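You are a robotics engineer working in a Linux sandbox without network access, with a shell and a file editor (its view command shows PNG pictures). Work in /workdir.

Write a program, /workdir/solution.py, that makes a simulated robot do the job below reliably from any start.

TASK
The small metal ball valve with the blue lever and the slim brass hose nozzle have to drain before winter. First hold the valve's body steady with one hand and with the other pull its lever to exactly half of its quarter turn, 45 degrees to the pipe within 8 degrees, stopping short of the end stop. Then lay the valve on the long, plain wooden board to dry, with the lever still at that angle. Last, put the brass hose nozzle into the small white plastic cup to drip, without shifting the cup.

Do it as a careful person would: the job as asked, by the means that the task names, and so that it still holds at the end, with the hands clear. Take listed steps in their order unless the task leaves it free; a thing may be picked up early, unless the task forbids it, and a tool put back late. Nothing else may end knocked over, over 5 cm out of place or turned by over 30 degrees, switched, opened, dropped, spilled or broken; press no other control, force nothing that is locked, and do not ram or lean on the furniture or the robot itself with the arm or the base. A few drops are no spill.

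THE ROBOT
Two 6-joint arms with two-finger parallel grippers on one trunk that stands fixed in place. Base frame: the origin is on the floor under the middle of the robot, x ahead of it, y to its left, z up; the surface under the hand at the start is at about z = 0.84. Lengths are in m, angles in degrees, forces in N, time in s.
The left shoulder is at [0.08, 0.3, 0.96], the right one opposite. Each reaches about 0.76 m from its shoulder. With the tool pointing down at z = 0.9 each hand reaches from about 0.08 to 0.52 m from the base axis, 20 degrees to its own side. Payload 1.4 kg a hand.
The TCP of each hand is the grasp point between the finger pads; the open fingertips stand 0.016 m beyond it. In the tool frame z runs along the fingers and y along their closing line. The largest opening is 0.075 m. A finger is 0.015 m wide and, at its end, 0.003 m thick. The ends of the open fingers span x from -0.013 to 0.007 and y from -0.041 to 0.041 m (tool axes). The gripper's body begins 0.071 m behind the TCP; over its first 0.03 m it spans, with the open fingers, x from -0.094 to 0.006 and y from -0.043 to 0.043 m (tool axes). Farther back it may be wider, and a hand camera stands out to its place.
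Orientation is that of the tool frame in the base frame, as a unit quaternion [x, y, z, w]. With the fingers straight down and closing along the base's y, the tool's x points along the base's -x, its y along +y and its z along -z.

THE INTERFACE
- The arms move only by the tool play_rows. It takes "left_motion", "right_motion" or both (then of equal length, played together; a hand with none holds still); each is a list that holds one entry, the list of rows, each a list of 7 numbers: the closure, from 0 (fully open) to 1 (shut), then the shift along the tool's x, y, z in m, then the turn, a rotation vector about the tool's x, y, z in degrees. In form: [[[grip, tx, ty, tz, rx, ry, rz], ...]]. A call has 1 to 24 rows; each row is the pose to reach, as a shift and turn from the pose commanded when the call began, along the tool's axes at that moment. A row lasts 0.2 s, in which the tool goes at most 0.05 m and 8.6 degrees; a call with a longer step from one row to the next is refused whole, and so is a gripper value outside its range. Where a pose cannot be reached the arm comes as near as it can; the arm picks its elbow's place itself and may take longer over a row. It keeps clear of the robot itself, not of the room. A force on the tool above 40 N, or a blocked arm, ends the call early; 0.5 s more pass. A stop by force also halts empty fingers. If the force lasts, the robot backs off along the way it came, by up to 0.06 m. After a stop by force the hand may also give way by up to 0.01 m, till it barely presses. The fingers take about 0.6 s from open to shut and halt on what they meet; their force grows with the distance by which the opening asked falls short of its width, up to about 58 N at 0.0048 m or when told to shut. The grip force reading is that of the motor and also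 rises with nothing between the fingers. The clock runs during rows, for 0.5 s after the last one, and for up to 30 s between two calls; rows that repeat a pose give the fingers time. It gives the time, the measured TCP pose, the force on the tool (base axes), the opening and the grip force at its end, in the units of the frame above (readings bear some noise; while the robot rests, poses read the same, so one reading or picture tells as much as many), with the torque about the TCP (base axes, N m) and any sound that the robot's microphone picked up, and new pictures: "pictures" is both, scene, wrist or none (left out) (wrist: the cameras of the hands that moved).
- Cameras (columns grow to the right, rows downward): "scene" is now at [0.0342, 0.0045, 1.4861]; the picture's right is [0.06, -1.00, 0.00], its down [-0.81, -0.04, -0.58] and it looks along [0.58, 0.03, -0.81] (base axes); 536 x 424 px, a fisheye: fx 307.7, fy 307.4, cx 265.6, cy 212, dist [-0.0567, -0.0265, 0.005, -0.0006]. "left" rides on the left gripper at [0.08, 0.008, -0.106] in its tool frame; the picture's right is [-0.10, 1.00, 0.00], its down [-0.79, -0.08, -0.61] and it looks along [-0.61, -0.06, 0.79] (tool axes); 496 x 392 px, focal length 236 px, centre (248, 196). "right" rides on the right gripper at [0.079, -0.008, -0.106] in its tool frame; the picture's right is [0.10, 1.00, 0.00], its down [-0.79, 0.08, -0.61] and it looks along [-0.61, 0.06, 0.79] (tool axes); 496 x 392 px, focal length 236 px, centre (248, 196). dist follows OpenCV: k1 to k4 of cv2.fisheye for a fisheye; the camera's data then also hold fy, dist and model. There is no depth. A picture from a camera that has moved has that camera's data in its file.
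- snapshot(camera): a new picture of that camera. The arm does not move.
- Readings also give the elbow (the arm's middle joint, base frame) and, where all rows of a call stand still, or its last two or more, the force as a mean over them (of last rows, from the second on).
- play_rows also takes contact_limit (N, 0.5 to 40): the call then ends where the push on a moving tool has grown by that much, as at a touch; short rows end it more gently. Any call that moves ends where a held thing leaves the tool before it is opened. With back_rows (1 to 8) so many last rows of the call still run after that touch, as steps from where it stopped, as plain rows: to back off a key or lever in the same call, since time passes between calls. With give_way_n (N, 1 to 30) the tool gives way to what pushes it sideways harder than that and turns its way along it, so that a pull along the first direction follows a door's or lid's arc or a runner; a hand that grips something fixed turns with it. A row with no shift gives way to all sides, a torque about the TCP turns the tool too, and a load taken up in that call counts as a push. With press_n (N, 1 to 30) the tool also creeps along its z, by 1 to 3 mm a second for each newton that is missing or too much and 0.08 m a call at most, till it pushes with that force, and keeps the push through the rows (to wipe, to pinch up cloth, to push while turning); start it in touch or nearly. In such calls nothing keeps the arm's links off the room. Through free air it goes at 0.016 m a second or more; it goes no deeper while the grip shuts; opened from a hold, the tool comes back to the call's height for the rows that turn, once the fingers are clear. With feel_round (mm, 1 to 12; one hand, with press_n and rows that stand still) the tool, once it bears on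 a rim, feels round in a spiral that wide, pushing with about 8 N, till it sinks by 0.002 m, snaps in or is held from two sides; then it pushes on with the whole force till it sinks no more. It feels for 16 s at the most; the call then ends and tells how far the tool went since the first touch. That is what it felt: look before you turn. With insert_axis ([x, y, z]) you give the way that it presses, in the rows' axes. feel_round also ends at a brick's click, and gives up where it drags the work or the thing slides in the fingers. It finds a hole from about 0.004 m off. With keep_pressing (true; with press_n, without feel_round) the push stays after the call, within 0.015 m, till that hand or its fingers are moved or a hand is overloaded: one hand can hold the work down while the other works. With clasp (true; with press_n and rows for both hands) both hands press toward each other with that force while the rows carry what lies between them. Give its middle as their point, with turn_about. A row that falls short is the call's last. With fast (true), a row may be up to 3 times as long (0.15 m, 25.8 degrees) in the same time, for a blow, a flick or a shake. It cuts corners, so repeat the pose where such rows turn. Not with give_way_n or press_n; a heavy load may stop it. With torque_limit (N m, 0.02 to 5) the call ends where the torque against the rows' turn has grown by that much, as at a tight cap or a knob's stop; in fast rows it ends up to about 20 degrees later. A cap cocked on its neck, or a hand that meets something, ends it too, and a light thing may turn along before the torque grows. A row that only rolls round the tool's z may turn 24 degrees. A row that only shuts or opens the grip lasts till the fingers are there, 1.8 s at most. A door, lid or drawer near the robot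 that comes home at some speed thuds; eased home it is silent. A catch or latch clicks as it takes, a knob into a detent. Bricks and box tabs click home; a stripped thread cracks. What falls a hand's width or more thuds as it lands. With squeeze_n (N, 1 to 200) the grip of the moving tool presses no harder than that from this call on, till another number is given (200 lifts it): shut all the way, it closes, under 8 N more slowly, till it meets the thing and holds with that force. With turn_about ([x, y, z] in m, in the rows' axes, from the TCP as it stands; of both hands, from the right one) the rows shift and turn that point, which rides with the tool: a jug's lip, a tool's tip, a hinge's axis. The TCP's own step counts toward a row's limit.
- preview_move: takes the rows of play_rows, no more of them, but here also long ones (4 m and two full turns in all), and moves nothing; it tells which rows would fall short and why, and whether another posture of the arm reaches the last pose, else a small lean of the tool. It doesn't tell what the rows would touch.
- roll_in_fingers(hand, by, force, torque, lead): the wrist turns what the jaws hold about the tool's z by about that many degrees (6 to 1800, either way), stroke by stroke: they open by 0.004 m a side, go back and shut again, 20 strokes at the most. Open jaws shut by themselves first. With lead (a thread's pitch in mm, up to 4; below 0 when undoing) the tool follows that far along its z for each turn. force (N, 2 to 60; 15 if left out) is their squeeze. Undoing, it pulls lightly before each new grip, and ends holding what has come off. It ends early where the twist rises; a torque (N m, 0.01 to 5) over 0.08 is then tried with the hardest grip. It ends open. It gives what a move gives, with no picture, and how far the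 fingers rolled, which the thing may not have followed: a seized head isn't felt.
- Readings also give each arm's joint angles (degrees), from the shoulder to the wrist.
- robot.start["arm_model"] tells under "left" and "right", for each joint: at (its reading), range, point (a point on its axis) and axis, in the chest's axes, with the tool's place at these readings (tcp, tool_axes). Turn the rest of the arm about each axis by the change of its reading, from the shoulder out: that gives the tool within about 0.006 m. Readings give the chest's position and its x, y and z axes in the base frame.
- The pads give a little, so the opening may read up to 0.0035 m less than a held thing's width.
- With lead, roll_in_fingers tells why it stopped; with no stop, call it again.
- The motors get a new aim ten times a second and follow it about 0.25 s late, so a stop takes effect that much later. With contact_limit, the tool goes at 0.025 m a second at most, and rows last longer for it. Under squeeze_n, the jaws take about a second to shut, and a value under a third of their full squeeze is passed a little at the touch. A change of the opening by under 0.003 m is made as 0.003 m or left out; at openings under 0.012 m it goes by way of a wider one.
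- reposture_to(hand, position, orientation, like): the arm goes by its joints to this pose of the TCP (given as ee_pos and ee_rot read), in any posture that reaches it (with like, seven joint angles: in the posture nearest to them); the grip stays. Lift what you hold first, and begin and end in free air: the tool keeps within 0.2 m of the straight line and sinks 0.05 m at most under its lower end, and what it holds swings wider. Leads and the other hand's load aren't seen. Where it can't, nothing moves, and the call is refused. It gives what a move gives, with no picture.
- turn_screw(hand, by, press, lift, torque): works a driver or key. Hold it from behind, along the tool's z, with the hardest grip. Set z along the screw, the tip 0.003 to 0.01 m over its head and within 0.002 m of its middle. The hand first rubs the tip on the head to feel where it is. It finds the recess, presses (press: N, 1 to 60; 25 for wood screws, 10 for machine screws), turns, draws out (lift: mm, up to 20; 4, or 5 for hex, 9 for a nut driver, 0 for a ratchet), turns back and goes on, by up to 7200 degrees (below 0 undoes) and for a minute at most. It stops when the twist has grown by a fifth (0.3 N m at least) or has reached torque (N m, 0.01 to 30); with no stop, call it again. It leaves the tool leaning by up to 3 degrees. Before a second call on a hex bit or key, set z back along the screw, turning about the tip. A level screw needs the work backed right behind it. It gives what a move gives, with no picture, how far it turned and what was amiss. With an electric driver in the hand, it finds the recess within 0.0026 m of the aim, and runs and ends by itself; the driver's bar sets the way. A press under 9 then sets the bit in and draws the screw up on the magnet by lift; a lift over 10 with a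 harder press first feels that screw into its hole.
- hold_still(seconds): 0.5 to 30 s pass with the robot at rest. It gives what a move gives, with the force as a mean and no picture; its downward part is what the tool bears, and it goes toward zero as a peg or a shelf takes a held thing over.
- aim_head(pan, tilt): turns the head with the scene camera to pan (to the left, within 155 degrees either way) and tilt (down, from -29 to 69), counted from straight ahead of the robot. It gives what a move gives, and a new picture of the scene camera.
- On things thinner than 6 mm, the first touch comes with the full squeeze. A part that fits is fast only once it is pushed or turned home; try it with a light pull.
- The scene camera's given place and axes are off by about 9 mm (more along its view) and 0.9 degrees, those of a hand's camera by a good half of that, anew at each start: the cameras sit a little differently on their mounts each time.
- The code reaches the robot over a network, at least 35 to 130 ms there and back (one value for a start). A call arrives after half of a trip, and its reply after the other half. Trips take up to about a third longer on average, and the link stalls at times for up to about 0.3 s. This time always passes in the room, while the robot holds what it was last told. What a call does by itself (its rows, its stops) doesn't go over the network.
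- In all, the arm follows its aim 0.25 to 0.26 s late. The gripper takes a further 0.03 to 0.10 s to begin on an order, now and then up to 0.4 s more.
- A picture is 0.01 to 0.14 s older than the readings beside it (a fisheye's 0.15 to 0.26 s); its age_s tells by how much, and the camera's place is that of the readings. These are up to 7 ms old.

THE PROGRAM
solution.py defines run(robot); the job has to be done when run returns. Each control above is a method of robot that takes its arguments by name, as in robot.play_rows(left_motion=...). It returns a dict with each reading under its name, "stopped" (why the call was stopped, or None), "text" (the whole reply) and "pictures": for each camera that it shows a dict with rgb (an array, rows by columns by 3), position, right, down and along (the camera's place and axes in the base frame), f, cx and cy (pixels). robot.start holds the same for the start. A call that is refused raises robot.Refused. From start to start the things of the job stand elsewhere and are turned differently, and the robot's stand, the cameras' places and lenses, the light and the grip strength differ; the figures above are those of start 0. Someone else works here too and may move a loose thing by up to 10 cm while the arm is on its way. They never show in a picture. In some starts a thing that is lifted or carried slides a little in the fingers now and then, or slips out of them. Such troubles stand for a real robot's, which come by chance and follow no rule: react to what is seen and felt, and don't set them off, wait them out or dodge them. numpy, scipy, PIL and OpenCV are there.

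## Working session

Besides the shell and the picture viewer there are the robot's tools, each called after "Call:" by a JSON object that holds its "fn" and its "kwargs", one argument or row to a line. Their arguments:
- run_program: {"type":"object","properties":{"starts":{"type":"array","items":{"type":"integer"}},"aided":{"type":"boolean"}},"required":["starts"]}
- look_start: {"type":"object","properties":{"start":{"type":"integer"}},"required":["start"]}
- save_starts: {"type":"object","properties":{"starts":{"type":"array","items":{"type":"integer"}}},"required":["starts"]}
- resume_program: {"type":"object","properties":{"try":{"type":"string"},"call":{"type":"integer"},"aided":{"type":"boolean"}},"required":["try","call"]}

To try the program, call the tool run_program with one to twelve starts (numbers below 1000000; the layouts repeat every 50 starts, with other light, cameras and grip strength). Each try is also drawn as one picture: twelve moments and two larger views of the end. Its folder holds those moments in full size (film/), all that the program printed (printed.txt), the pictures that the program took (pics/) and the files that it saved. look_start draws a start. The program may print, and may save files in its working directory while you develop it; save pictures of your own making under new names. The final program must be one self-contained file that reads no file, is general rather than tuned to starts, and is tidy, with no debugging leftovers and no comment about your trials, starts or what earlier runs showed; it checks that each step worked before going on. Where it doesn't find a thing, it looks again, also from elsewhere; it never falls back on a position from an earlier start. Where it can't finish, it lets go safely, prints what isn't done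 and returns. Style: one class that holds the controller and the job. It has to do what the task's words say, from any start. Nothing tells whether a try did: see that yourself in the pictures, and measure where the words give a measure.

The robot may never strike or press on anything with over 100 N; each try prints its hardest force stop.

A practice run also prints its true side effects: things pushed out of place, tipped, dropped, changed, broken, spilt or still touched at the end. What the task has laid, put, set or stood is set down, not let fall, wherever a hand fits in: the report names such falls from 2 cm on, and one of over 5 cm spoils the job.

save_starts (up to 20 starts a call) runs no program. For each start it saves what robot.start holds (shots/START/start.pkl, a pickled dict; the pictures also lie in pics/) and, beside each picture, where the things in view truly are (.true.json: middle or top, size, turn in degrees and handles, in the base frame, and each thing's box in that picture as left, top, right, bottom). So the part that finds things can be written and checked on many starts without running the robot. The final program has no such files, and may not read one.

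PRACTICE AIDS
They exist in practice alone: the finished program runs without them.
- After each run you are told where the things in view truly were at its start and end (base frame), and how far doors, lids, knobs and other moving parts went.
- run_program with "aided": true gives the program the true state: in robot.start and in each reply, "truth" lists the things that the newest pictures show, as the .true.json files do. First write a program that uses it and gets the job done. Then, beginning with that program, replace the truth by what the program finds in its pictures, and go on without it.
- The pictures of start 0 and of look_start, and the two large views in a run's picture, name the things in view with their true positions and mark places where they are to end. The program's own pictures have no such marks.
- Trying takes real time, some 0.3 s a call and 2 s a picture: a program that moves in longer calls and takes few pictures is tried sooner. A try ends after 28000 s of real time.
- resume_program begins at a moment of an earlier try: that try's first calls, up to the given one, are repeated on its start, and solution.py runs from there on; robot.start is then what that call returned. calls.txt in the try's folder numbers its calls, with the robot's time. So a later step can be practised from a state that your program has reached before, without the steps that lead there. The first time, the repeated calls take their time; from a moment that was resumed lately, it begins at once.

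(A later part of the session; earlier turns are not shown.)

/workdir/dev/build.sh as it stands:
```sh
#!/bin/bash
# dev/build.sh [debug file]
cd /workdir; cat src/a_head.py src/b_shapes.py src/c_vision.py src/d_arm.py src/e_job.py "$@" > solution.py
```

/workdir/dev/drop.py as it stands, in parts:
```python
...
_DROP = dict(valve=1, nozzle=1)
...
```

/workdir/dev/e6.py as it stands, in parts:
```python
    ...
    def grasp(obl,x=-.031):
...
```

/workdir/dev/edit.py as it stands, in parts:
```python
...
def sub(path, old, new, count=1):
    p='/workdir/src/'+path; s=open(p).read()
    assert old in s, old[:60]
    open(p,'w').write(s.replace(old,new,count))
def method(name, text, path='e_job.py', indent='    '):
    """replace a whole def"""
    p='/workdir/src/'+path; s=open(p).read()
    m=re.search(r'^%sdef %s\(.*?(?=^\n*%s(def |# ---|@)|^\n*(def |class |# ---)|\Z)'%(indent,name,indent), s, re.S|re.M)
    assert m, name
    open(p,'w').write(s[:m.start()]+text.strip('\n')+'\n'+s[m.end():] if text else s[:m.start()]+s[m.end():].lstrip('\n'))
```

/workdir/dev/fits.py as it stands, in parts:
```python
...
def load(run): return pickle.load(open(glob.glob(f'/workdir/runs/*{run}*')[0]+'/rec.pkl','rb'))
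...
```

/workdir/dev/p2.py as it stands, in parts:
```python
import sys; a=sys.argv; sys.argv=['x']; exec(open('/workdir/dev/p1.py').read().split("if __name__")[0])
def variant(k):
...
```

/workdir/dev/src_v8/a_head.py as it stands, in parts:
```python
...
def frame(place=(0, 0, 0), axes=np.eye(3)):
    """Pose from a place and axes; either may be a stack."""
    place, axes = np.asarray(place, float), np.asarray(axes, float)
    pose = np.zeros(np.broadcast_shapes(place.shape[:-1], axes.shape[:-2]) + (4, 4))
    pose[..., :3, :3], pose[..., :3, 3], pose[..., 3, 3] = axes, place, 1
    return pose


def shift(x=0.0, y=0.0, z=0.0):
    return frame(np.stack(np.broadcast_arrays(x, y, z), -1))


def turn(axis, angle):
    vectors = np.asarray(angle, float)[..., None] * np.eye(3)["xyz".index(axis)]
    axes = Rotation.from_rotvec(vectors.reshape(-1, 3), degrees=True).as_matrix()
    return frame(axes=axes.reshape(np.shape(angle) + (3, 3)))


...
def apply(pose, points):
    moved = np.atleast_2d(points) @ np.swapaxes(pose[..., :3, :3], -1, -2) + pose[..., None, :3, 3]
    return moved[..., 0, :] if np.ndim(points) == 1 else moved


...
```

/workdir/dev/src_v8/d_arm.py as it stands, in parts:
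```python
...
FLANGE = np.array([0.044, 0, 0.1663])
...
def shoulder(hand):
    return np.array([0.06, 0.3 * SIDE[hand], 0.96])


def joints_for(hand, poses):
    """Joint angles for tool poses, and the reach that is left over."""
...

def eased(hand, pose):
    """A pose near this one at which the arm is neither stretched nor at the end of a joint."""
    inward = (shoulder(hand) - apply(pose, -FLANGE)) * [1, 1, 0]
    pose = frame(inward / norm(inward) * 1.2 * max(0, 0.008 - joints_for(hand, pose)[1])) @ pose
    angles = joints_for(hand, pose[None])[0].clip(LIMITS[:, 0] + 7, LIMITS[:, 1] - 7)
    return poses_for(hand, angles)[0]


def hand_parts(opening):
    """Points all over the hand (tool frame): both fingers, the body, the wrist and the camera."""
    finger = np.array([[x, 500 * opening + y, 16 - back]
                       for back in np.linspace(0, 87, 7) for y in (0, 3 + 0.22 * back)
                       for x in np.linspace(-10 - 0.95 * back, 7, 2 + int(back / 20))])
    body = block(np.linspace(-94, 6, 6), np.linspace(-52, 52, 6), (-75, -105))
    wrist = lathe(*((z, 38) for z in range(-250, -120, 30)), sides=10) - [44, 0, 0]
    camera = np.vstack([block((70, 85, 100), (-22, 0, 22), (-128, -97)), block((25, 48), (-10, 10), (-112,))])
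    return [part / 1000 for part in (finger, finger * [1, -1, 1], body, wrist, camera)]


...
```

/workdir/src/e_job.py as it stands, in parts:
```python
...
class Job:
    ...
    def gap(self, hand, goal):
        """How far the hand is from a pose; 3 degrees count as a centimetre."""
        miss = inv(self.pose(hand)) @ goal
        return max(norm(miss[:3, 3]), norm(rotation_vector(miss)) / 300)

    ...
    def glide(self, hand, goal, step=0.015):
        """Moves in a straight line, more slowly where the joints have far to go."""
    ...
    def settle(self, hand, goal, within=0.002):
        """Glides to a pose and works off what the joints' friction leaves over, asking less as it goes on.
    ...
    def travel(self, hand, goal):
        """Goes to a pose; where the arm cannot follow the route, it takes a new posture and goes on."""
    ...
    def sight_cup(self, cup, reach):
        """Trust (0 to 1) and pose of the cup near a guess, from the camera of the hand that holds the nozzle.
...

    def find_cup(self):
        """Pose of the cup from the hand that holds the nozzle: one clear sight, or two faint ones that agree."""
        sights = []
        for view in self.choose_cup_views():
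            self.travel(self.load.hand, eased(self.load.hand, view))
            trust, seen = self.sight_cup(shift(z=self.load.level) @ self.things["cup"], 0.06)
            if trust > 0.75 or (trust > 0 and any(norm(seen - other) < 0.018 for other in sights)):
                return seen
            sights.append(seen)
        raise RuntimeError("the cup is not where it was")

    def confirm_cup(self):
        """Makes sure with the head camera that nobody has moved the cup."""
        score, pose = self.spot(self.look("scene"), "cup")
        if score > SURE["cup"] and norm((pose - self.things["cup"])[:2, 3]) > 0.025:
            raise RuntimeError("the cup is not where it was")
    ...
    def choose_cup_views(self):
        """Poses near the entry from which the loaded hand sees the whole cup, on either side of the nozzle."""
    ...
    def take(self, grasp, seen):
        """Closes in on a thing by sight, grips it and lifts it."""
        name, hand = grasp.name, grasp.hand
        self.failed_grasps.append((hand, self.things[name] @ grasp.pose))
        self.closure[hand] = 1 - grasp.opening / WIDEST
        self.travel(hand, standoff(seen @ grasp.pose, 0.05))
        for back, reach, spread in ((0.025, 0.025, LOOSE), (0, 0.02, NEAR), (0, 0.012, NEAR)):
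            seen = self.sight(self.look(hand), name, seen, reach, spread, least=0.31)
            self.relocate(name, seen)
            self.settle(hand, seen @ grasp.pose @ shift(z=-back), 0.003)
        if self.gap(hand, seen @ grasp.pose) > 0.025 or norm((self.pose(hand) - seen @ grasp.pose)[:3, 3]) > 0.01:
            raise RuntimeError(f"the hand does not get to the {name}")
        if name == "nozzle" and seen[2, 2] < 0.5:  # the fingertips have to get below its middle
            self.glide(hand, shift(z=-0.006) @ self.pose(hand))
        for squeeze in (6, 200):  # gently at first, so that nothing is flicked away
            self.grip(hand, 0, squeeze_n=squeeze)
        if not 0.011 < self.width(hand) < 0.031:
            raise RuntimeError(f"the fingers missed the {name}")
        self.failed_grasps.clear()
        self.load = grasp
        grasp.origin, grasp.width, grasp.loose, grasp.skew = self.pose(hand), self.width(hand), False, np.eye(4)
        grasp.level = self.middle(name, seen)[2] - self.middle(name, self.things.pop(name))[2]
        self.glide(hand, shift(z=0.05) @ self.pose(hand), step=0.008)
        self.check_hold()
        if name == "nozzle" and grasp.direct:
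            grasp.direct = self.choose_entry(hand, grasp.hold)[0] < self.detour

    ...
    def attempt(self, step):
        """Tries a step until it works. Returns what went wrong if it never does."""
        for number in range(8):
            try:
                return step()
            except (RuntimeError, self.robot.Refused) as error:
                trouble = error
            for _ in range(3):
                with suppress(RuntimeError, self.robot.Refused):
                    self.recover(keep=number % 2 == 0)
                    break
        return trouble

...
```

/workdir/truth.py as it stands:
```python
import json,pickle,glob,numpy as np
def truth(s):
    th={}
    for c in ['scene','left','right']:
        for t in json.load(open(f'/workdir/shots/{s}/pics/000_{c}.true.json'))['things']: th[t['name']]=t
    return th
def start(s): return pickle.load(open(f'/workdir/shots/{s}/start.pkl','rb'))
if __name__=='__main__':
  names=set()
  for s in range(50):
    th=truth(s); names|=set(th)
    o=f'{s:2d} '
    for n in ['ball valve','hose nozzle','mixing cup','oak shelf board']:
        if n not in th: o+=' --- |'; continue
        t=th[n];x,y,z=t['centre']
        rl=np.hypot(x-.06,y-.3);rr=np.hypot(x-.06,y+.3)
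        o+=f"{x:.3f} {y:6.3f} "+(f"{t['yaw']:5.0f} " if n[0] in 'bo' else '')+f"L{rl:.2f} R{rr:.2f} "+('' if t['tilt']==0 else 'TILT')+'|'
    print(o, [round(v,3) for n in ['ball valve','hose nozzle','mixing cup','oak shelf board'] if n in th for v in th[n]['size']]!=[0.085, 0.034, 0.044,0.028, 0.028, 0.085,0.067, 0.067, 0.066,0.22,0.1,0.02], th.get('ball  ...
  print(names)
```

```bash
cd /workdir && sed -n 462,745p runs/047_start587/log.txt | grep -v "fit.* cup\|head_error\|survey\|nozzle_in_cup\|^ *board\[" | cut -c1-150 | sed 's/^ *//' | head -230
```

```text
fit86 nozzle 0.67 [616 3 840|0 0 0] d [-54, 83, 0]
> pick nozzle t=509 #277
choose_grasp <nozzle right c1.37 o40 D [0 0 63|-150 55 -180]>
travel r [555 -31 977|-150 55 -180] miss [-1, -8, 5] clear 68 #278 F [-8, -4, -2]
fit89 nozzle 0.55 [624 -1 819|0 0 -3] d [8, -2, -21]
fit90 nozzle 0.52 [618 -4 825|0 0 -2] d [2, -6, -1]
= find [624 -1 819|0 0 -3]
choose_grasp <nozzle right c1.37 o40 D [0 0 63|-150 55 180]>
> take <nozzle right c1.37 o40 D [0 0 63|-150 55 180]> [624 -1 819|0 0 -3] t=514 #279
travel r [588 -17 927|-146 54 -176] miss [1, 1, 0] clear 10 #280 F [-5, -4, 1]
fit91 nozzle 0.57 [621 1 826|0 1 -2] d [-3, 2, 7]
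settle r [604 -6 904|-148 53 -177] miss [0, 0, -1] clear 2 #282 F [-10, -7, 0]
fit92 nozzle 0.60 [626 5 824|0 1 -4] d [5, 5, -2]
settle r [627 10 887|-145 52 -174] miss [-2, 0, -5] clear -1 #287 F [-6, -4, -2]
fit93 nozzle 0.58 [620 4 830|0 1 -3] d [-6, -1, 6]
settle r [621 8 893|-147 52 -176] miss [-2, -2, -1] clear 2 #291 F [4, 1, -1]
TRUE hose nozzle ([0.618, 0.007, 0.883], -25.0, 1)
grip r 0.0192 7.9
TRUE hose nozzle ([0.617, 0.007, 0.883], -21.0, 1)
grip r 0.018 53.1
~ STOP stopped in row 7 (right hand): the held thing left the tool; the commanded pose is now the measured one
TRUE hose nozzle ([0.687, 0.025, 0.85], -82.0, 98)
! drain_nozzle/pick/take: RuntimeError('the nozzle slipped')
> recover t=530 #294
grip r 0.0399 0.1
travel r [330 -360 1030|180 10 180] miss [-4, 0, 6] clear 178 #298 F [-2, 2, -2]
> drain_nozzle t=539 #298
fit96 nozzle 0.13 [604 12 840|0 0 0] d [-66, 92, 0]
fit97 nozzle 0.35 [711 36 856|15 82 175] d [1, 22, 0]
fit100 nozzle 0.17 [298 -445 840|0 0 0] d [-372, -445, 0]
fit101 nozzle 0.14 [606 14 839|0 0 0] d [-64, 94, -1]
> inspect nozzle [618 3 840|0 0 0] t=548 #306
travel r [598 -8 937|-59 -26 -136] miss [-3, -1, 2] clear 38 #308 F [-6, -6, 0]
fit102 nozzle 0.27 [711 28 838|15 83 175] d [0, -8, -3]
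travel r [330 -360 1030|180 10 180] miss [5, 1, -1] clear 171 #311 F [6, 0, 3]
travel r [556 -5 983|-51 -33 -152] miss [-2, -2, 3] clear 56 #313 F [-8, -10, -3]
fit103 nozzle 0.30 [710 27 843|15 83 172] d [54, 7, 1]
travel r [330 -360 1030|180 10 180] miss [5, 1, 1] clear 173 #316 F [2, 1, 1]
travel l [609 91 965|56 -24 158] miss [-1, 3, 3] clear 26 #318 F [-12, 8, -3]
fit104 nozzle 0.58 [642 13 850|-165 81 -180] d [28, -63, -7]
travel l [330 360 1030|180 10 180] miss [7, -1, -4] clear 168 #321 F [3, 0, 1]
= inspect True
> pick nozzle t=594 #321
choose_grasp <nozzle right c6.31 o40 - [-10 -5 8|21 38 -4]>
travel r [600 -28 946|173 40 148] miss [-3, -3, 6] clear 50 #322 F [-1, -1, 0]
fit105 nozzle 0.51 [646 7 842|-165 77 180] d [3, -6, -18]
fit106 nozzle 0.51 [645 7 842|-165 77 180] d [2, -6, -3]
= find [646 7 842|-165 77 180]
choose_grasp <nozzle right c8.80 o40 - [-10 -4 8|32 27 13]>
> take <nozzle right c8.80 o40 - [-10 -4 8|32 27 13]> [646 7 842|-165 77 180] t=598 #323
travel r [621 -6 898|158 40 151] miss [5, 3, 9] clear 22 #324 F [1, 0, 3]
fit107 nozzle 0.63 [645 9 846|-165 78 -179] d [0, 1, 4]
settle r [638 2 870|156 40 151] miss [1, 1, -2] clear 2 #327 F [-7, -4, -1]
fit108 nozzle 0.72 [649 12 845|-165 77 -178] d [4, 2, -1]
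settle r [659 10 853|156 40 152] miss [0, -2, 1] clear -9 #329 F [-7, -4, 1]
fit109 nozzle 0.75 [647 14 841|-165 76 -176] d [-2, 0, -5]
settle r [658 12 849|154 39 153] miss [1, 1, 0] clear -14 #332 F [-10, -6, 1]
TRUE hose nozzle ([0.689, 0.022, 0.85], -87.0, 98)
grip r 0.0321 4.4
TRUE hose nozzle ([0.691, 0.016, 0.851], -98.0, 98)
grip r 0.0274 52.9
~ right hand out of reach, approached as far as the arm can: row 6 (row 6: the arm is stretched; short by 0.008 m and 0.0 degrees)
~ STOP stopped in row 7 (right hand): the held thing left the tool; the commanded pose is now the measured one
TRUE hose nozzle ([0.701, 0.063, 0.85], 70.0, 98)
! drain_nozzle/pick/take: RuntimeError('the nozzle slipped')
> recover t=614 #336
grip r 0.0399 0.1
travel r [330 -360 1030|180 10 180] miss [-1, 1, 5] clear 178 #340 F [3, 0, 2]
> drain_nozzle t=624 #340
fit112 nozzle 0.17 [765 -9 840|0 0 0] d [95, 71, 0]
fit113 nozzle 0.16 [658 72 855|165 82 -180] d [28, -18, -1]
fit116 nozzle 0.14 [766 -8 840|0 0 0] d [96, -8, 0]
fit117 nozzle 0.14 [764 -5 840|0 0 0] d [94, -5, 0]
> inspect nozzle [647 19 856|176 82 180] t=634 #348
travel r [681 -56 950|-64 -18 -122] miss [-7, 1, 2] clear 51 #350 F [-3, -2, 0]
fit118 nozzle 0.55 [665 76 832|150 83 171] d [-61, 70, -9]
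travel r [330 -360 1030|180 10 180] miss [6, 1, -2] clear 170 #353 F [6, 0, 3]
= inspect True
> pick nozzle t=649 #353
choose_grasp <nozzle left c16.69 o52 - [-13 6 7|-21 38 4]>
travel l [628 123 948|-179 40 -148] miss [-3, 3, 3] clear 42 #354 F [-14, 2, -2]
fit119 nozzle 0.37 [655 80 855|159 81 -180] d [-10, 4, -1]
fit120 nozzle 0.42 [744 44 839|-15 83 -176] d [0, -3, -3]
= find [744 44 839|-15 83 -176]
choose_grasp <nozzle left c25.83 o52 - [-11 -2 56|-3 -42 -161]>
> take <nozzle left c25.83 o52 - [-11 -2 56|-3 -42 -161]> [744 44 839|-15 83 -176] t=653 #355
travel l [657 90 885|157 56 -167] miss [5, -3, 6] clear -4 #356 F [1, 1, 4]
fit121 nozzle 0.23 [741 45 841|-13 86 -178] d [-4, -2, 4]
! drain_nozzle/pick/take: RuntimeError('the nozzle is not where it was')
> recover t=656 #357
grip l 0.052 0.1
TRUE mixing cup ([0.583, 0.081, 0.873], -96.0, 0)
travel l [330 360 1030|180 10 180] miss [2, 3, 3] clear 176 #361 F [6, 1, 3]
> drain_nozzle t=665 #361
fit124 nozzle 0.14 [765 -10 839|0 0 0] d [94, -10, -1]
fit125 nozzle 0.18 [364 12 876|-120 82 176] d [32, -30, 20]
fit128 nozzle 0.12 [723 -269 839|0 0 0] d [53, -189, -1]
fit129 nozzle 0.13 [764 -6 839|0 0 0] d [94, -6, -1]
> inspect nozzle [744 44 856|-19 82 180] t=674 #369
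travel l [322 34 971|71 -33 152] miss [-3, 2, 4] clear 65 #371 F [0, 0, 2]
fit130 nozzle 0.28 [403 78 876|75 83 -177] d [8, -12, 1]
travel l [330 360 1030|180 10 180] miss [6, -2, -1] clear 171 #374 F [0, 0, -1]
travel r [644 -16 920|137 -28 125] miss [-2, -2, 6] clear 35 #375 F [-11, -1, 1]
fit131 nozzle 0.46 [668 79 838|165 81 -175] d [4, 7, -5]
travel r [330 -360 1030|180 10 180] miss [5, 3, -7] clear 165 #377 F [-1, 1, -1]
= inspect True
> pick nozzle t=699 #377
choose_grasp <nozzle left c15.35 o52 - [-12 5 7|-8 35 22]>
travel l [637 137 941|170 46 -145] miss [0, 7, 10] clear 41 #378 F [-14, 0, -1]
fit132 nozzle 0.55 [657 82 854|160 81 -178] d [-11, 2, -3]
= find [657 82 854|160 81 -178]
choose_grasp <nozzle left c14.27 o40 - [-10 5 8|-21 38 4]>
> take <nozzle left c14.27 o40 - [-10 5 8|-21 38 4]> [657 82 854|160 81 -178] t=703 #379
travel l [640 110 910|-180 39 -148] miss [-1, -3, 3] clear 6 #380 F [-2, 0, 1]
fit133 nozzle 0.48 [657 80 854|160 81 -178] d [0, -2, 0]
settle l [654 94 879|-179 40 -148] miss [3, 0, 0] clear -3 #383 F [-7, 2, 0]
fit134 nozzle 0.56 [659 79 853|160 82 -179] d [2, 0, -1]
settle l [669 81 862|-179 40 -148] miss [0, -2, 1] clear -1 #385 F [-10, 3, 0]
fit135 nozzle 0.57 [659 79 853|160 82 -179] d [0, 0, 0]
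settle l [669 80 862|-179 40 -148] miss [1, -1, 0] clear -1 #386 F [-10, 3, 0]
TRUE hose nozzle ([0.703, 0.062, 0.85], 70.0, 98)
grip l 0.0301 6.4
TRUE hose nozzle ([0.703, 0.061, 0.85], 69.0, 97)
grip l 0.0291 47.8
TRUE hose nozzle ([0.697, 0.063, 0.884], 69.0, 99)
fit136 nozzle 0.50 [656 80 885|164 80 -170] d [-1, -1, 2]
hold [-8 4 8|-24 36 0] 0.0291
= choose_spot [379 -204 856|120 82 180]
~ STOP stopped in row 5 (left hand): the held thing left the tool; the commanded pose is now the measured one
TRUE hose nozzle ([0.701, 0.075, 0.85], 138.0, 98)
! drain_nozzle/travel: RuntimeError('the nozzle slipped')
> recover t=734 #392
grip l 0.0399 0.1
travel l [330 360 1030|180 10 180] miss [4, 3, 3] clear 176 #396 F [5, 1, 3]
> drain_nozzle t=743 #396
fit139 nozzle 0.15 [766 -9 840|0 0 0] d [96, -9, 0]
fit140 nozzle 0.34 [671 102 856|135 82 177] d [32, -6, 0]
fit143 nozzle 0.17 [299 -448 840|0 0 0] d [-371, -448, 0]
fit144 nozzle 0.14 [763 -6 840|0 0 0] d [93, 74, 0]
> inspect nozzle [631 85 856|154 82 -180] t=752 #404
travel l [652 106 953|59 -13 148] miss [-3, 3, 5] clear 18 #406 F [6, -2, 3]
fit145 nozzle 0.32 [668 104 855|135 80 179] d [-4, 1, -2]
travel l [330 360 1030|180 10 180] miss [4, -1, -5] clear 167 #409 F [4, 0, 3]
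travel r [643 0 920|137 -28 125] miss [-1, -3, 4] clear 34 #410 F [3, 0, 1]
fit146 nozzle 0.55 [677 106 835|135 85 179] d [5, 3, -5]
travel r [330 -360 1030|180 10 180] miss [8, 2, -6] clear 166 #412 F [4, 0, 3]
= inspect True
> pick nozzle t=778 #412
choose_grasp <nozzle left c11.85 o40 - [-7 2 8|-24 26 -14]>
travel l [634 145 939|170 48 -156] miss [-1, 4, 11] clear 36 #413 F [4, 1, 2]
fit147 nozzle 0.63 [666 106 853|136 81 179] d [-11, 1, -4]
= find [666 106 853|136 81 179]
choose_grasp <nozzle left c12.13 o40 - [-10 4 8|-32 27 -13]>
> take <nozzle left c12.13 o40 - [-10 4 8|-32 27 -13]> [666 106 853|136 81 179] t=782 #414
travel l [648 132 907|176 43 -148] miss [0, 0, -4] clear 13 #415 F [-6, 1, 1]
fit148 nozzle 0.62 [667 106 853|136 82 179] d [1, 0, 0]
settle l [662 117 877|177 43 -148] miss [0, 0, -2] clear 4 #420 F [-9, 0, -2]
fit149 nozzle 0.77 [670 108 853|136 81 176] d [4, 3, 0]
settle l [679 105 861|179 43 -148] miss [1, 0, 2] clear 0 #423 F [-10, 2, 1]
fit150 nozzle 0.57 [670 104 852|136 81 176] d [0, -4, -1]
settle l [680 101 860|179 43 -148] miss [1, -1, -2] clear -5 #426 F [6, 0, 2]
TRUE hose nozzle ([0.707, 0.077, 0.85], 120.0, 98)
grip l 0.0316 3.6
TRUE hose nozzle ([0.708, 0.082, 0.851], 98.0, 98)
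grip l 0.0282 52.5
TRUE hose nozzle ([0.699, 0.084, 0.862], 89.0, 100)
fit151 nozzle 0.66 [659 105 868|150 70 -179] d [-5, 0, -2]
hold [-11 5 11|-24 23 1] 0.0269
= choose_spot [493 -49 856|100 82 180]
TRUE hose nozzle ([0.509, -0.098, 0.94], 14.0, 89)
TRUE hose nozzle ([0.506, -0.096, 0.911], 14.0, 90)
travel l [499 -60 906|136 51 -140] miss [5, 0, 13] clear 16 #433 F [4, -2, 1]
fit152 nozzle 0.74 [498 -50 909|84 82 163] d [0, -2, 0]
hold [-11 5 9|-24 24 1] 0.0269
TRUE hose nozzle ([0.502, -0.094, 0.883], 14.0, 90)
settle l [499 -58 891|135 51 -141] miss [1, 1, 1] clear 0 #435 F [2, 0, 1]
> set_down [493 -49 856|100 82 180] t=835 #435
> lower [499 -58 861|135 51 -141] t=835 #435
. [499.7, -58.8, 880.4]
TRUE hose nozzle ([0.502, -0.094, 0.873], 14.0, 89)
. [502.4, -58.3, 881.9]
TRUE hose nozzle ([0.506, -0.093, 0.875], 13.0, 89)
. [503.6, -57.7, 881.7]
TRUE hose nozzle ([0.507, -0.093, 0.876], 13.0, 88)
. [503.6, -57.8, 882.6]
= lower False
! drain_nozzle/set_down: RuntimeError('the nozzle does not come to rest')
> recover t=839 #439
TRUE hose nozzle ([0.501, -0.092, 0.959], 17.0, 90)
TRUE hose nozzle ([0.504, -0.095, 0.993], 13.0, 89)
settle l [504 -58 1000|136 53 -143] miss [-1, 0, 1] clear 64 #442 F [-4, 2, -5]
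> drain_nozzle t=844 #442
TRUE hose nozzle ([0.695, 0.072, 0.943], 82.0, 98)
travel l [675 100 936|179 45 -147] miss [-3, -6, 18] clear 39 #443 F [-5, 1, 0]
= choose_spot [493 -49 856|100 82 180]
TRUE hose nozzle ([0.509, -0.09, 0.889], 23.0, 93)
travel l [499 -58 906|135 51 -141] miss [8, 3, -6] clear 11 #446 F [-4, 2, 0]
fit155 nozzle 0.70 [501 -45 890|97 80 178] d [-2, 0, -1]
hold [-11 5 9|-24 22 -1] 0.0267
TRUE hose nozzle ([0.5, -0.092, 0.871], 24.0, 94)
TRUE hose nozzle ([0.502, -0.095, 0.878], 19.0, 91)
settle l [499 -58 891|138 52 -140] miss [0, -2, -2] clear -4 #449 F [7, -3, -1]
> set_down [493 -49 856|100 82 180] t=884 #449
> lower [499 -58 861|138 52 -140] t=884 #449
. [500.4, -58.9, 885.9]
TRUE hose nozzle ([0.502, -0.095, 0.877], 18.0, 91)
. [501.8, -59.4, 886.0]
TRUE hose nozzle ([0.504, -0.095, 0.878], 17.0, 90)
. [501.9, -59.5, 886.9]
TRUE hose nozzle ([0.504, -0.095, 0.878], 18.0, 90)
= lower False
! drain_nozzle/set_down: RuntimeError('the nozzle does not come to rest')
> recover t=888 #452
TRUE hose nozzle ([0.504, -0.095, 0.878], 17.0, 90)
TRUE hose nozzle ([0.502, -0.094, 0.978], 20.0, 91)
TRUE hose nozzle ([0.504, -0.095, 0.999], 18.0, 91)
settle l [502 -59 1000|139 53 -140] miss [0, 1, 8] clear 67 #455 F [-8, 4, -4]
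TRUE hose nozzle ([0.701, 0.069, 0.903], 84.0, 99)
```

```bash
cd /workdir && cp -r src dev/src_v9 && cat > /tmp/e.py <<'E'
import sys; sys.path.insert(0,'/workdir/dev')
from edit import *
sub('d_arm.py','''def eased(hand, pose):
    """A pose near this one at which the arm is neither stretched nor at the end of a joint."""
    inward = (shoulder(hand) - apply(pose, -FLANGE)) * [1, 1, 0]
    pose = frame(inward / norm(inward) * 1.2 * max(0, 0.008 - joints_for(hand, pose)[1])) @ pose
''','''def eased(hand, pose, spare=0.008):
    """A pose near this one at which the arm has reach to spare and no joint is at its end."""
    inward = (shoulder(hand) - apply(pose, -FLANGE)) * [1, 1, 0]
    pose = frame(inward / norm(inward) * 1.2 * max(0, spare - joints_for(hand, pose)[1])) @ pose
''')
sub('d_arm.py','''def hand_parts(opening):''','''def unstretched(hand, grasp):
    """The grasp, tilted a little more where the arm would be straight, for then it steers badly."""
    grasps = grasp @ turn("y", -np.arange(8))
    return grasps[joints_for(hand, grasps)[1].clip(None, 0.01).argmax()]


def hand_parts(opening):''')
sub('e_job.py','''            self.settle(hand, seen @ grasp.pose @ shift(z=-back), 0.003)
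        if self.gap(hand, seen @ grasp.pose) > 0.025 or norm((self.pose(hand) - seen @ grasp.pose)[:3, 3]) > 0.01:
''','''            goal = unstretched(hand, seen @ grasp.pose)
            self.settle(hand, goal @ shift(z=-back), 0.003)
        if self.gap(hand, goal) > 0.025 or norm((self.pose(hand) - goal)[:3, 3]) > 0.01:
''')
sub('e_job.py','''        self.glide(hand, shift(z=0.05) @ self.pose(hand), step=0.008)
''','''        lifted = eased(hand, shift(z=0.05) @ self.pose(hand), spare=0.025)
        self.glide(hand, lifted, step=0.008)
        self.settle(hand, lifted, 0.02)
''')
method('find_cup','''
    def find_cup(self):
        """Pose of the cup from the hand that holds the nozzle.

        It takes one clear sight close to where the head saw the cup, or two from different sides that agree.
        """
        earlier, views = np.zeros((4, 4)), list(self.choose_cup_views())
        for reach, view in product((0.035, 0.06), views):
            self.travel(self.load.hand, eased(self.load.hand, view))
            trust, seen = self.sight_cup(shift(z=self.load.level) @ self.things["cup"], reach)
            if (trust > 0.75 and reach < 0.05) or (trust > 0 and norm(seen - earlier) < 0.018):
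                return seen
            earlier = seen
        raise RuntimeError("the cup is not where it was")
''')
sub('e_job.py','earlier, views = np.zeros((4, 4)), list(self.choose_cup_views())\n        for reach, view in product((0.035, 0.06), views):','earlier = np.zeros((4, 4))\n        for reach, view in product((0.035, 0.06), self.choose_cup_views()):')
sub('e_job.py','for number in range(8):','for number in range(10):')
E
python3 /tmp/e.py && cat dev/p2.py | head -40; nproc
```

```text
import sys; a=sys.argv; sys.argv=['x']; exec(open('/workdir/dev/p1.py').read().split("if __name__")[0])
def variant(k):
    def clearance(self, hand, poses, opening, skip=()):
        cloud = np.vstack(hand_parts(opening))
        if self.holds(hand):
            cloud = np.vstack([cloud, apply(self.load.hold, self.model(self.load.name)["points"][::25])])
        points = apply(poses, cloud); heights = points[..., 2] - TABLE
        if skip: heights = heights + 0.02 * (norm(cloud, axis=1) < 0.085)
        gaps = [distance_to(name, pose, points)-k*norm(cloud,axis=1)*(name in ROUND) for name, pose in self.things.items() if name not in skip]
        return np.minimum.reduce([heights, *gaps]).min(-1)
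    return clearance
for s in range(50):
    j=job(s); dist=norm((j.things['cup']-j.things['nozzle'])[:2,3])
    if dist>.125: continue
    j.things['valve']=j.things['board']@shift(z=.02); out=f'{s:2d} d{dist*1000:.0f} '
    for k in (0,.05,.1):
        Job.clearance=variant(k); j.entry_costs.clear(); o=j.choose_grasp('nozzle',j.things['nozzle']); g=j.things['nozzle']@o.pose
        parts=hand_parts(o.opening); mv=np.array([g,standoff(g,.025),standoff(g,.055)])
        c=[distance_to('cup',j.things['cup'],apply(mv,p)).min()*1000 for p in (np.vstack(parts[:2]),np.vstack(parts[2:]))]
        out+=f" | {o.cost:.1f} {o.hand[0]}{'D' if o.direct else '-'} h{bearing(g[:3,2]):.0f} t{np.degrees(np.arccos(-g[2,2])):.0f} o{o.opening*1000:.0f} f{c[0]:.0f} c{c[1]:.0f}"
    print(out,flush=True)
2
```

```bash
cd /workdir && ls dev; cat dev/drop*.py 2>/dev/null | head -40; ls runs | sed 's/_start.*//' | uniq -c | tr '\n' ' '
```

```text
b1.py
b2.py
b3.py
b4.py
b5.py
b6.py
brd.pkl
brd.py
build.sh
c1.py
c2.py
c3.py
c4.py
c5.py
c6.py
clean_v8.py
cup2.py
cup3.py
cupset.py
cupstat.py
cupvar.py
cupvar2.py
cupvar3.py
cupvar4.py
dbg.py
driftstat.py
drop.py
e1.py
e10.py
e2.py
e3.py
e4.py
e5.py
e6.py
e7.py
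e8.py
e9.py
ed10.py
ed11.py
ed9.py
edit.py
entrystat.py
ev.py
ev2.sh
f1.py
f5.py
f6.py
fits.py
full.py
g1.py
g2.py
g3.py
g4.py
h1.py
hs.py
j1.py
j2.py
k1.py
k2.py
keep.py
l1.py
l2.py
l3.py
lagstat.py
lay.py
lib0.py
mont.py
moved.py
n1.py
n10.py
n2.py
n3.py
n4.py
n5.py
n6.py
n7.py
n8.py
n9.py
nozg.pkl
occ.py
occ2.py
only_nozzle.py
only_valve.py
p1.py
p2.py
p3.py
piv.pkl
piv.py
post.py
probe.py
r1.py
s1.py
s2.py
slipstat.py
spare.py
src_v1
src_v2
src_v3
src_v4
src_v5
src_v6
src_v7
src_v8
src_v9
sum.py
t1.py
t2.py
t3.py
t4.py
t5.py
tip_valve.py
v1.py
v2.py
v3.py
vis0.py
zoomcup.py


# ======== practice: drop each load, early in the carry ========
_DROP = dict(valve=1, nozzle=1)
_rng = np.random.default_rng()
_travel = Job.travel
def _travel2(self, hand, goal):
    if self.holds(hand) and _DROP.get(self.load.name) and 'recover' not in _STACK:
        _DROP[self.load.name] -= 1
        path = self.route(hand, goal); k = min(len(path), max(1, _rng.integers(-3, 10)))
        origin = self.pose(hand); steps = inv(origin) @ path[:k + 1]
        rows = [[1.0 if i < k - 1 else 0.45, *s[:3, 3].tolist(), *rotation_vector(s).tolist()] for i, s in enumerate(steps)]
        _p('~ DROP at row %d' % k)
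        self.reading = self.robot.play_rows(**{hand + '_motion': [rows]})
        self.reading = self.robot.play_rows(**{hand + '_motion': [[[0.45, 0, 0, 0, 0, 0, 0]] * 3]})
        self.play(hand, np.array([self.pose(hand)] * 4))
    return _travel(self, hand, goal)
Job.travel = _travel2
      1 002       1 005       1 006       1 007       2 008       1 009       1 010       1 011       1 012       1 013       1 014       1 015       2 016       1 017       1 018       2 019       6 020       1 021       1 025       6 026       4 027       4 028       4 029       1 030       1 031       6 032       6 033       8 034       6 035       4 036       4 037       4 038       8 039       8 040       6 041      12 042      12 043      10 044      12 045       4 046      12 047       1 048       1 049 
```

```bash
cd /workdir && dev/build.sh dev/dbg.py && python3 -c "import solution" && rm -f log.txt
```

```text
(no output)
```

Call:
{"fn": "run_program", "kwargs": {
  "starts": [551,566,587,163],
  "aided": true
}}

```text
start 551: the program ran to its end; ended at 358 s after 213 calls; force stops 0; side effects: none; picture: runs/050_start551/film.png
truly, at the start (base frame, m): ball valve middle [0.617, -0.078, 0.862], turned 20.0 degrees; ball valve lever middle [0.631, -0.073, 0.888], turned to 0.0 degrees (shut 90.0, open 0.0); oak shelf board middle [0.456, 0.076, 0.85], turned 62.0 degrees; hose nozzle middle [0.709, 0.034, 0.882], turned -7.0 degrees; mixing cup middle [0.61, 0.083, 0.873], turned -31.0 degrees; chore list middle [0.585, -0.28, 0.84], its own corners [[0.634, -0.206, 0.84], [0.524, -0.215, 0.84], [0.536, -0.355, 0.84], [0.646, -0.345, 0.84]], 100% lying open; trailer hubcap middle [0.49, -0.55, 0.853], turned -90.0 degrees; wheel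 cloth middle [0.727, -0.447, 0.843], its own corners [[0.796, -0.522, 0.844], [0.799, -0.383, 0.843], [0.661, -0.375, 0.845], [0.658, -0.514, 0.843]], 100% lying open; tin of paste wax middle [0.78, -0.26, 0.853], turned 90.0 degrees; sanding block middle [0.79, -0.1, 0.855], turned 90.0 degrees; waxing brush middle [0.77, 0.053, 0.882], turned 90.0 degrees
truly, at the end (base frame, m): ball valve middle [0.46, 0.079, 0.882], turned 64.0 degrees; ball valve lever middle [0.474, 0.084, 0.908], turned to 44.5 degrees (shut 90.0, open 0.0); oak shelf board middle [0.456, 0.076, 0.85], turned 62.0 degrees; hose nozzle middle [0.61, 0.082, 0.887], turned -62.0 degrees; mixing cup middle [0.61, 0.083, 0.873], turned -31.0 degrees; trailer hubcap middle [0.49, -0.55, 0.853], turned -90.0 degrees; chore list middle [0.585, -0.28, 0.84], its own corners [[0.634, -0.206, 0.84], [0.524, -0.215, 0.84], [0.536, -0.355, 0.84], [0.646, -0.345, 0.84]], 100% lying open; wheel cloth middle [0.727, -0.447, 0.843], its own corners [[0.796, -0.522, 0.844], [0.799, -0.383, 0.843], [0.661, -0.375, 0.845], [0.658, -0.514, 0.843]], 100% lying open
truly, parts that move: ball valve lever turns from 90 (shut) to 0 (open) degrees: 0 at the start, 0 to 44.6 on the way, 44.5 at the end
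Done.

start 566: the program ran to its end; ended at 260 s after 175 calls; force stops 0; side effects: none; picture: runs/050_start566/film.png
truly, at the start (base frame, m): ball valve middle [0.584, -0.123, 0.862], turned 177.0 degrees; ball valve lever middle [0.569, -0.122, 0.888], turned to 0.0 degrees (shut 90.0, open 0.0); oak shelf board middle [0.46, 0.033, 0.85], turned -90.0 degrees; hose nozzle middle [0.644, 0.0, 0.882], turned -67.0 degrees; mixing cup middle [0.601, 0.095, 0.873], turned -61.0 degrees; chore list middle [0.585, -0.28, 0.84], its own corners [[0.634, -0.206, 0.84], [0.524, -0.215, 0.84], [0.536, -0.355, 0.84], [0.646, -0.345, 0.84]], 100% lying open; trailer hubcap middle [0.49, -0.55, 0.853], turned -90.0 degrees; wheel cloth middle [0.727, -0.447, 0.843], its own corners [[0.796, -0.522, 0.844], [0.799, -0.383, 0.843], [0.661, -0.375, 0.845], [0.658, -0.514, 0.843]], 100% lying open; tin of paste wax middle [0.78, -0.26, 0.853], turned 90.0 degrees; sanding block middle [0.79, -0.1, 0.855], turned 90.0 degrees; waxing brush middle [0.77, 0.06, 0.882], turned 90.0 degrees
truly, at the end (base frame, m): ball valve middle [0.464, 0.096, 0.882], turned 91.0 degrees; ball valve lever middle [0.474, 0.107, 0.908], turned to 44.4 degrees (shut 90.0, open 0.0); oak shelf board middle [0.46, 0.033, 0.85], turned -90.0 degrees; hose nozzle middle [0.611, 0.095, 0.887], turned -56.0 degrees; mixing cup middle [0.602, 0.096, 0.873], turned -61.0 degrees; trailer hubcap middle [0.49, -0.55, 0.853], turned -90.0 degrees; chore list middle [0.585, -0.28, 0.84], its own corners [[0.634, -0.206, 0.84], [0.524, -0.215, 0.84], [0.536, -0.355, 0.84], [0.646, -0.345, 0.84]], 100% lying open; wheel cloth middle [0.727, -0.447, 0.843], its own corners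 [[0.796, -0.522, 0.844], [0.799, -0.383, 0.843], [0.661, -0.375, 0.845], [0.658, -0.514, 0.843]], 100% lying open
truly, parts that move: ball valve lever turns from 90 (shut) to 0 (open) degrees: 0 at the start, 0 to 44.4 on the way, 44.4 at the end; spray bottle trigger turns from 0 (shut) to 20 (open) degrees: -0 at the start, -0 to -0 on the way, -0 at the end
Done.

start 587: the program ran to its end; ended at 271 s after 174 calls; force stops 0; side effects: none; picture: runs/050_start587/film.png
truly, at the start (base frame, m): ball valve middle [0.578, -0.148, 0.862], turned -160.0 degrees; ball valve lever middle [0.564, -0.153, 0.888], turned to 0.0 degrees (shut 90.0, open 0.0); oak shelf board middle [0.389, 0.03, 0.85], turned -106.0 degrees; hose nozzle middle [0.618, 0.007, 0.882], turned -25.0 degrees; mixing cup middle [0.59, 0.079, 0.873], turned -96.0 degrees; chore list middle [0.535, -0.33, 0.84], its own corners [[0.584, -0.256, 0.84], [0.474, -0.265, 0.84], [0.486, -0.405, 0.84], [0.596, -0.395, 0.84]], 100% lying open; trailer hubcap middle [0.44, -0.6, 0.853], turned -90.0 degrees; tin of paste wax middle [0.73, -0.31, 0.853], turned 90.0 degrees; wheel cloth middle [0.677, -0.497, 0.843], its own corners [[0.746, -0.572, 0.844], [0.749, -0.433, 0.843], [0.611, -0.425, 0.845], [0.608, -0.564, 0.843]], 100% lying open; sanding block middle [0.74, -0.15, 0.855], turned 90.0 degrees
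truly, at the end (base frame, m): ball valve middle [0.385, 0.043, 0.882], turned 74.0 degrees; ball valve lever middle [0.398, 0.05, 0.908], turned to 45.6 degrees (shut 90.0, open 0.0); oak shelf board middle [0.389, 0.03, 0.85], turned -106.0 degrees; hose nozzle middle [0.592, 0.082, 0.887], turned -18.0 degrees; mixing cup middle [0.591, 0.08, 0.873], turned -96.0 degrees; chore list middle [0.535, -0.33, 0.84], its own corners [[0.584, -0.256, 0.84], [0.474, -0.265, 0.84], [0.486, -0.405, 0.84], [0.596, -0.395, 0.84]], 100% lying open; trailer hubcap middle [0.44, -0.6, 0.853], turned -90.0 degrees; wheel cloth middle [0.677, -0.497, 0.843], its own corners [[0.746, -0.572, 0.844], [0.749, -0.433, 0.843], [0.611, -0.425, 0.845], [0.608, -0.564, 0.843]], 100% lying open; tin of paste wax middle [0.73, -0.31, 0.853], turned 90.0 degrees
truly, parts that move: ball valve lever turns from 90 (shut) to 0 (open) degrees: 0 at the start, 0 to 45.6 on the way, 45.6 at the end; spray bottle trigger turns from 0 (shut) to 20 (open) degrees: -0 at the start, -0 to -0 on the way, -0 at the end
Done.

start 163: the program ran to its end; ended at 251 s after 165 calls; force stops 0; side effects: none; picture: runs/050_start163/film.png
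truly, at the start (base frame, m): ball valve middle [0.678, 0.009, 0.862], turned -97.0 degrees; ball valve lever middle [0.676, -0.006, 0.888], turned to 0.0 degrees (shut 90.0, open 0.0); oak shelf board middle [0.464, 0.101, 0.85], turned 136.0 degrees; hose nozzle middle [0.713, 0.083, 0.882], turned 90.0 degrees; mixing cup middle [0.7, 0.194, 0.873], turned -16.0 degrees; chore list middle [0.585, -0.28, 0.84], its own corners [[0.634, -0.206, 0.84], [0.524, -0.215, 0.84], [0.536, -0.355, 0.84], [0.646, -0.345, 0.84]], 100% lying open; trailer hubcap middle [0.49, -0.55, 0.853], turned -90.0 degrees; wheel cloth middle [0.727, -0.447, 0.843], its own corners [[0.796, -0.522, 0.844], [0.799, -0.383, 0.843], [0.661, -0.375, 0.845], [0.658, -0.514, 0.843]], 100% lying open; tin of paste wax middle [0.78, -0.26, 0.853], turned 90.0 degrees; sanding block middle [0.79, -0.1, 0.855], turned 90.0 degrees
truly, at the end (base frame, m): ball valve middle [0.481, 0.106, 0.882], turned 45.0 degrees; ball valve lever middle [0.496, 0.106, 0.908], turned to 44.8 degrees (shut 90.0, open 0.0); oak shelf board middle [0.464, 0.101, 0.85], turned 136.0 degrees; hose nozzle middle [0.696, 0.2, 0.887], turned 113.0 degrees; mixing cup middle [0.7, 0.195, 0.873], turned -16.0 degrees; trailer hubcap middle [0.49, -0.55, 0.853], turned -90.0 degrees; chore list middle [0.585, -0.28, 0.84], its own corners [[0.634, -0.206, 0.84], [0.524, -0.215, 0.84], [0.536, -0.355, 0.84], [0.646, -0.345, 0.84]], 100% lying open; wheel cloth middle [0.727, -0.447, 0.843], its own corners [[0.796, -0.522, 0.844], [0.799, -0.383, 0.843], [0.661, -0.375, 0.845], [0.658, -0.514, 0.843]], 100% lying open
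truly, parts that move: ball valve lever turns from 90 (shut) to 0 (open) degrees: 0 at the start, 0 to 44.8 on the way, 44.8 at the end
Done.
```

```bash
cd /workdir && python3 dev/sum.py 050 | cut -c1-500; cat dev/only_nozzle.py; cat dev/slipstat.py | head -30
```

```text
050_start163 Done. cup 1
   take:v,r,c12.24,o75,- h[38 0 23|55 w26] h[40 0 23|53 w26] rel(z0.863 t3) take:v,r,c0.58,o75,D h[-30 0 22|20 w26] L-2/0.0 L0/0.0 L44/44.8 h[-28 -1 20|37 w26] rel(z0.883 t1) take:n,l,c1.54,o52,D h[0 0 58|62 w18] h[-7 8 60|67 w18] rel(z0.887 t3)
050_start551 Done. cup 0
   take:v,r,c0.00,o75,D ~~ STOP stopped in row 3 (rig 
   !44 pick/take/settle: the valve slipped
   take:v,r,c6.09,o75,- h[-31 8 12|-19 w26] rel(z0.856 t106) take:v,r,c6.48,o52,- h[-31 10 23|12 w26] rel(z0.866 t24) take:v,r,c0.00,o75,D h[-30 0 17|40 w26] L1/0.0 L45/44.5 h[-32 0 18|44 w26] rel(z0.882 t1) take:n,l,c16.73,o75,D h[1 0 62|66 w16] h[2 0 62|66 w16] rel(z0.887 t3)
050_start566 Done. cup 1
   take:v,r,c3.01,o75,- ~~ STOP stopped in row 7 (rig 
   !45 pick/take: the valve slipped
   rel(z0.863 t1) take:v,r,c3.01,o75,- h[35 0 22|36 w26] h[34 0 21|35 w26] rel(z0.864 t8) take:v,r,c0.72,o75,D h[-30 0 19|33 w26] L-1/0.0 L44/44.4 h[-29 0 19|35 w26] rel(z0.885 t11) take:n,r,c0.81,o75,D h[1 0 60|56 w17] h[1 0 61|58 w17] rel(z0.888 t6)
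050_start587 Done. cup 1
   take:v,r,c3.00,o75,- 
   !31 pick/take: the valve is not where it was
   take:v,r,c3.00,o75,- ~~ STOP stopped in row 7 (rig 
   !68 pick/take: the valve slipped
   rel(z0.863 t3) take:v,r,c3.00,o75,- h[32 0 22|40 w26] rel(z0.864 t8) take:v,r,c0.42,o75,D h[-27 0 18|30 w26] L0/0.0 L48/45.6 h[-28 0 18|32 w26] rel(z0.883 t4) take:n,r,c1.35,o40,D h[1 1 68|53 w15] h[1 0 68|54 w15] rel(z0.887 t4)
_DROP.update(valve=0, nozzle=2)
Job.drain_valve = lambda self: self.survey("board", "valve", "nozzle", "cup")
import re,glob,sys
rows=[]
for f in sorted(glob.glob('/workdir/runs/0[2-9]*/log.txt')):
    run=f.split('/')[-2]
    if run[:3]<'020' or run[:3] in ('031','032','033'): continue
    L=open(f).read().split('\n'); cur=None; seq=[]
    for l in L:
        m=re.search(r'> take <(\w+) (\w+) \S+ o(\d+) . \[(.*?)\|(.*?)\]',l)
        if m: cur=dict(n=m[1][0],tilt=m[5].split()[1],z=m[4].split()[2],w=None,h=[],slip=''); seq.append(cur)
        elif cur and re.search(r'grip [lr] 0\.0[0-3]\d* [3-6]\d',l) and cur['w'] is None: cur['w']=float(l.split()[2])*1000
        elif cur and l.strip().startswith('hold'): cur['h'].append(round(float(l.split()[-1])*1000,1))
        elif cur and 'slipped' in l and not cur['slip']: cur['slip']='LIFT' if 'take' in l else 'LATER'
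    if any(c['slip'] or (c['h'] and c['w'] and c['w']-c['h'][-1]>.8) for c in seq):
        print(run,' '.join('%s%s/w%.0f%s%s'%(c['n'],c['tilt'],c['w'],'>%.0f'%c['h'][-1] if c['h'] and c['w']-c['h'][-1]>.8 else '','!'+c['slip'] if c['slip'] else '') for c in seq if c['w']))
    else: rows.append(run)
print(len(rows),'without')
```

```bash
cd /workdir && cat > /tmp/l.py <<'E'
import sys; sys.path.insert(0,'/workdir')
from truth import *
import numpy as np
out=[]
for s in range(50):
    try: t=truth(s)
    except Exception as e: continue
    n=np.array(t['hose nozzle']['centre'][:2]); c=np.array(t['mixing cup']['centre'][:2])
    out.append((round(min(np.hypot(*(n-[.06,y])) for y in (.3,-.3))*1000),s,(n*1000).astype(int).tolist(),round(np.hypot(*(n-c))*1000)))
print(*['%d:#%d%s d%d'%o for o in sorted(out)],sep=' | ')
E
python3 /tmp/l.py; cat > dev/drop_n.py <<'E'
_DROP.update(valve=0, nozzle=1)
E
sed -i 's/_rng.integers(-3, 10)/_rng.integers(-2, 6)/' dev/drop.py; dev/build.sh dev/dbg.py dev/drop.py dev/drop_n.py
```

```text
480:#3[510, 132] d125 | 511:#35[550, 155] d99 | 524:#38[514, 38] d72 | 532:#26[531, 53] d110 | 540:#39[541, 54] d201 | 560:#19[566, -60] d200 | 560:#47[586, -108] d302 | 562:#29[554, -31] d168 | 568:#15[570, 51] d75 | 572:#28[574, 50] d135 | 580:#44[594, -74] d223 | 583:#2[595, 69] d128 | 583:#9[591, 60] d122 | 586:#5[627, 151] d123 | 586:#49[594, 59] d125 | 587:#7[577, 22] d183 | 588:#0[578, 22] d108 | 590:#31[618, 109] d100 | 591:#6[609, -82] d135 | 593:#8[630, 136] d90 | 606:#30[628, -90] d248 | 609:#22[617, -55] d98 | 609:#32[630, 86] d80 | 610:#34[626, 72] d85 | 612:#45[626, -67] d198 | 614:#36[617, 42] d163 | 615:#11[633, 78] d130 | 617:#21[636, 79] d150 | 620:#23[611, -15] d134 | 623:#41[615, 16] d102 | 630:#27[654, -90] d149 | 630:#37[618, 7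] d77 | 635:#14[622, 4] d205 | 635:#43[626, -12] d158 | 640:#12[637, 22] d150 | 652:#24[666, -60] d248 | 653:#20[664, -53] d230 | 653:#33[680, -95] d200 | 657:#16[644, 0] d104 | 660:#17[667, 40] d173 | 660:#18[693, 114] d120 | 668:#10[702, 117] d91 | 671:#42[661, -2] d92 | 673:#46[682, 43] d138 | 679:#40[712, -109] d253 | 687:#48[690, -27] d191 | 688:#13[713, 83] d112 | 701:#1[709, 34] d110 | 704:#4[738, -109] d207 | 705:#25[734, 93] d106
```

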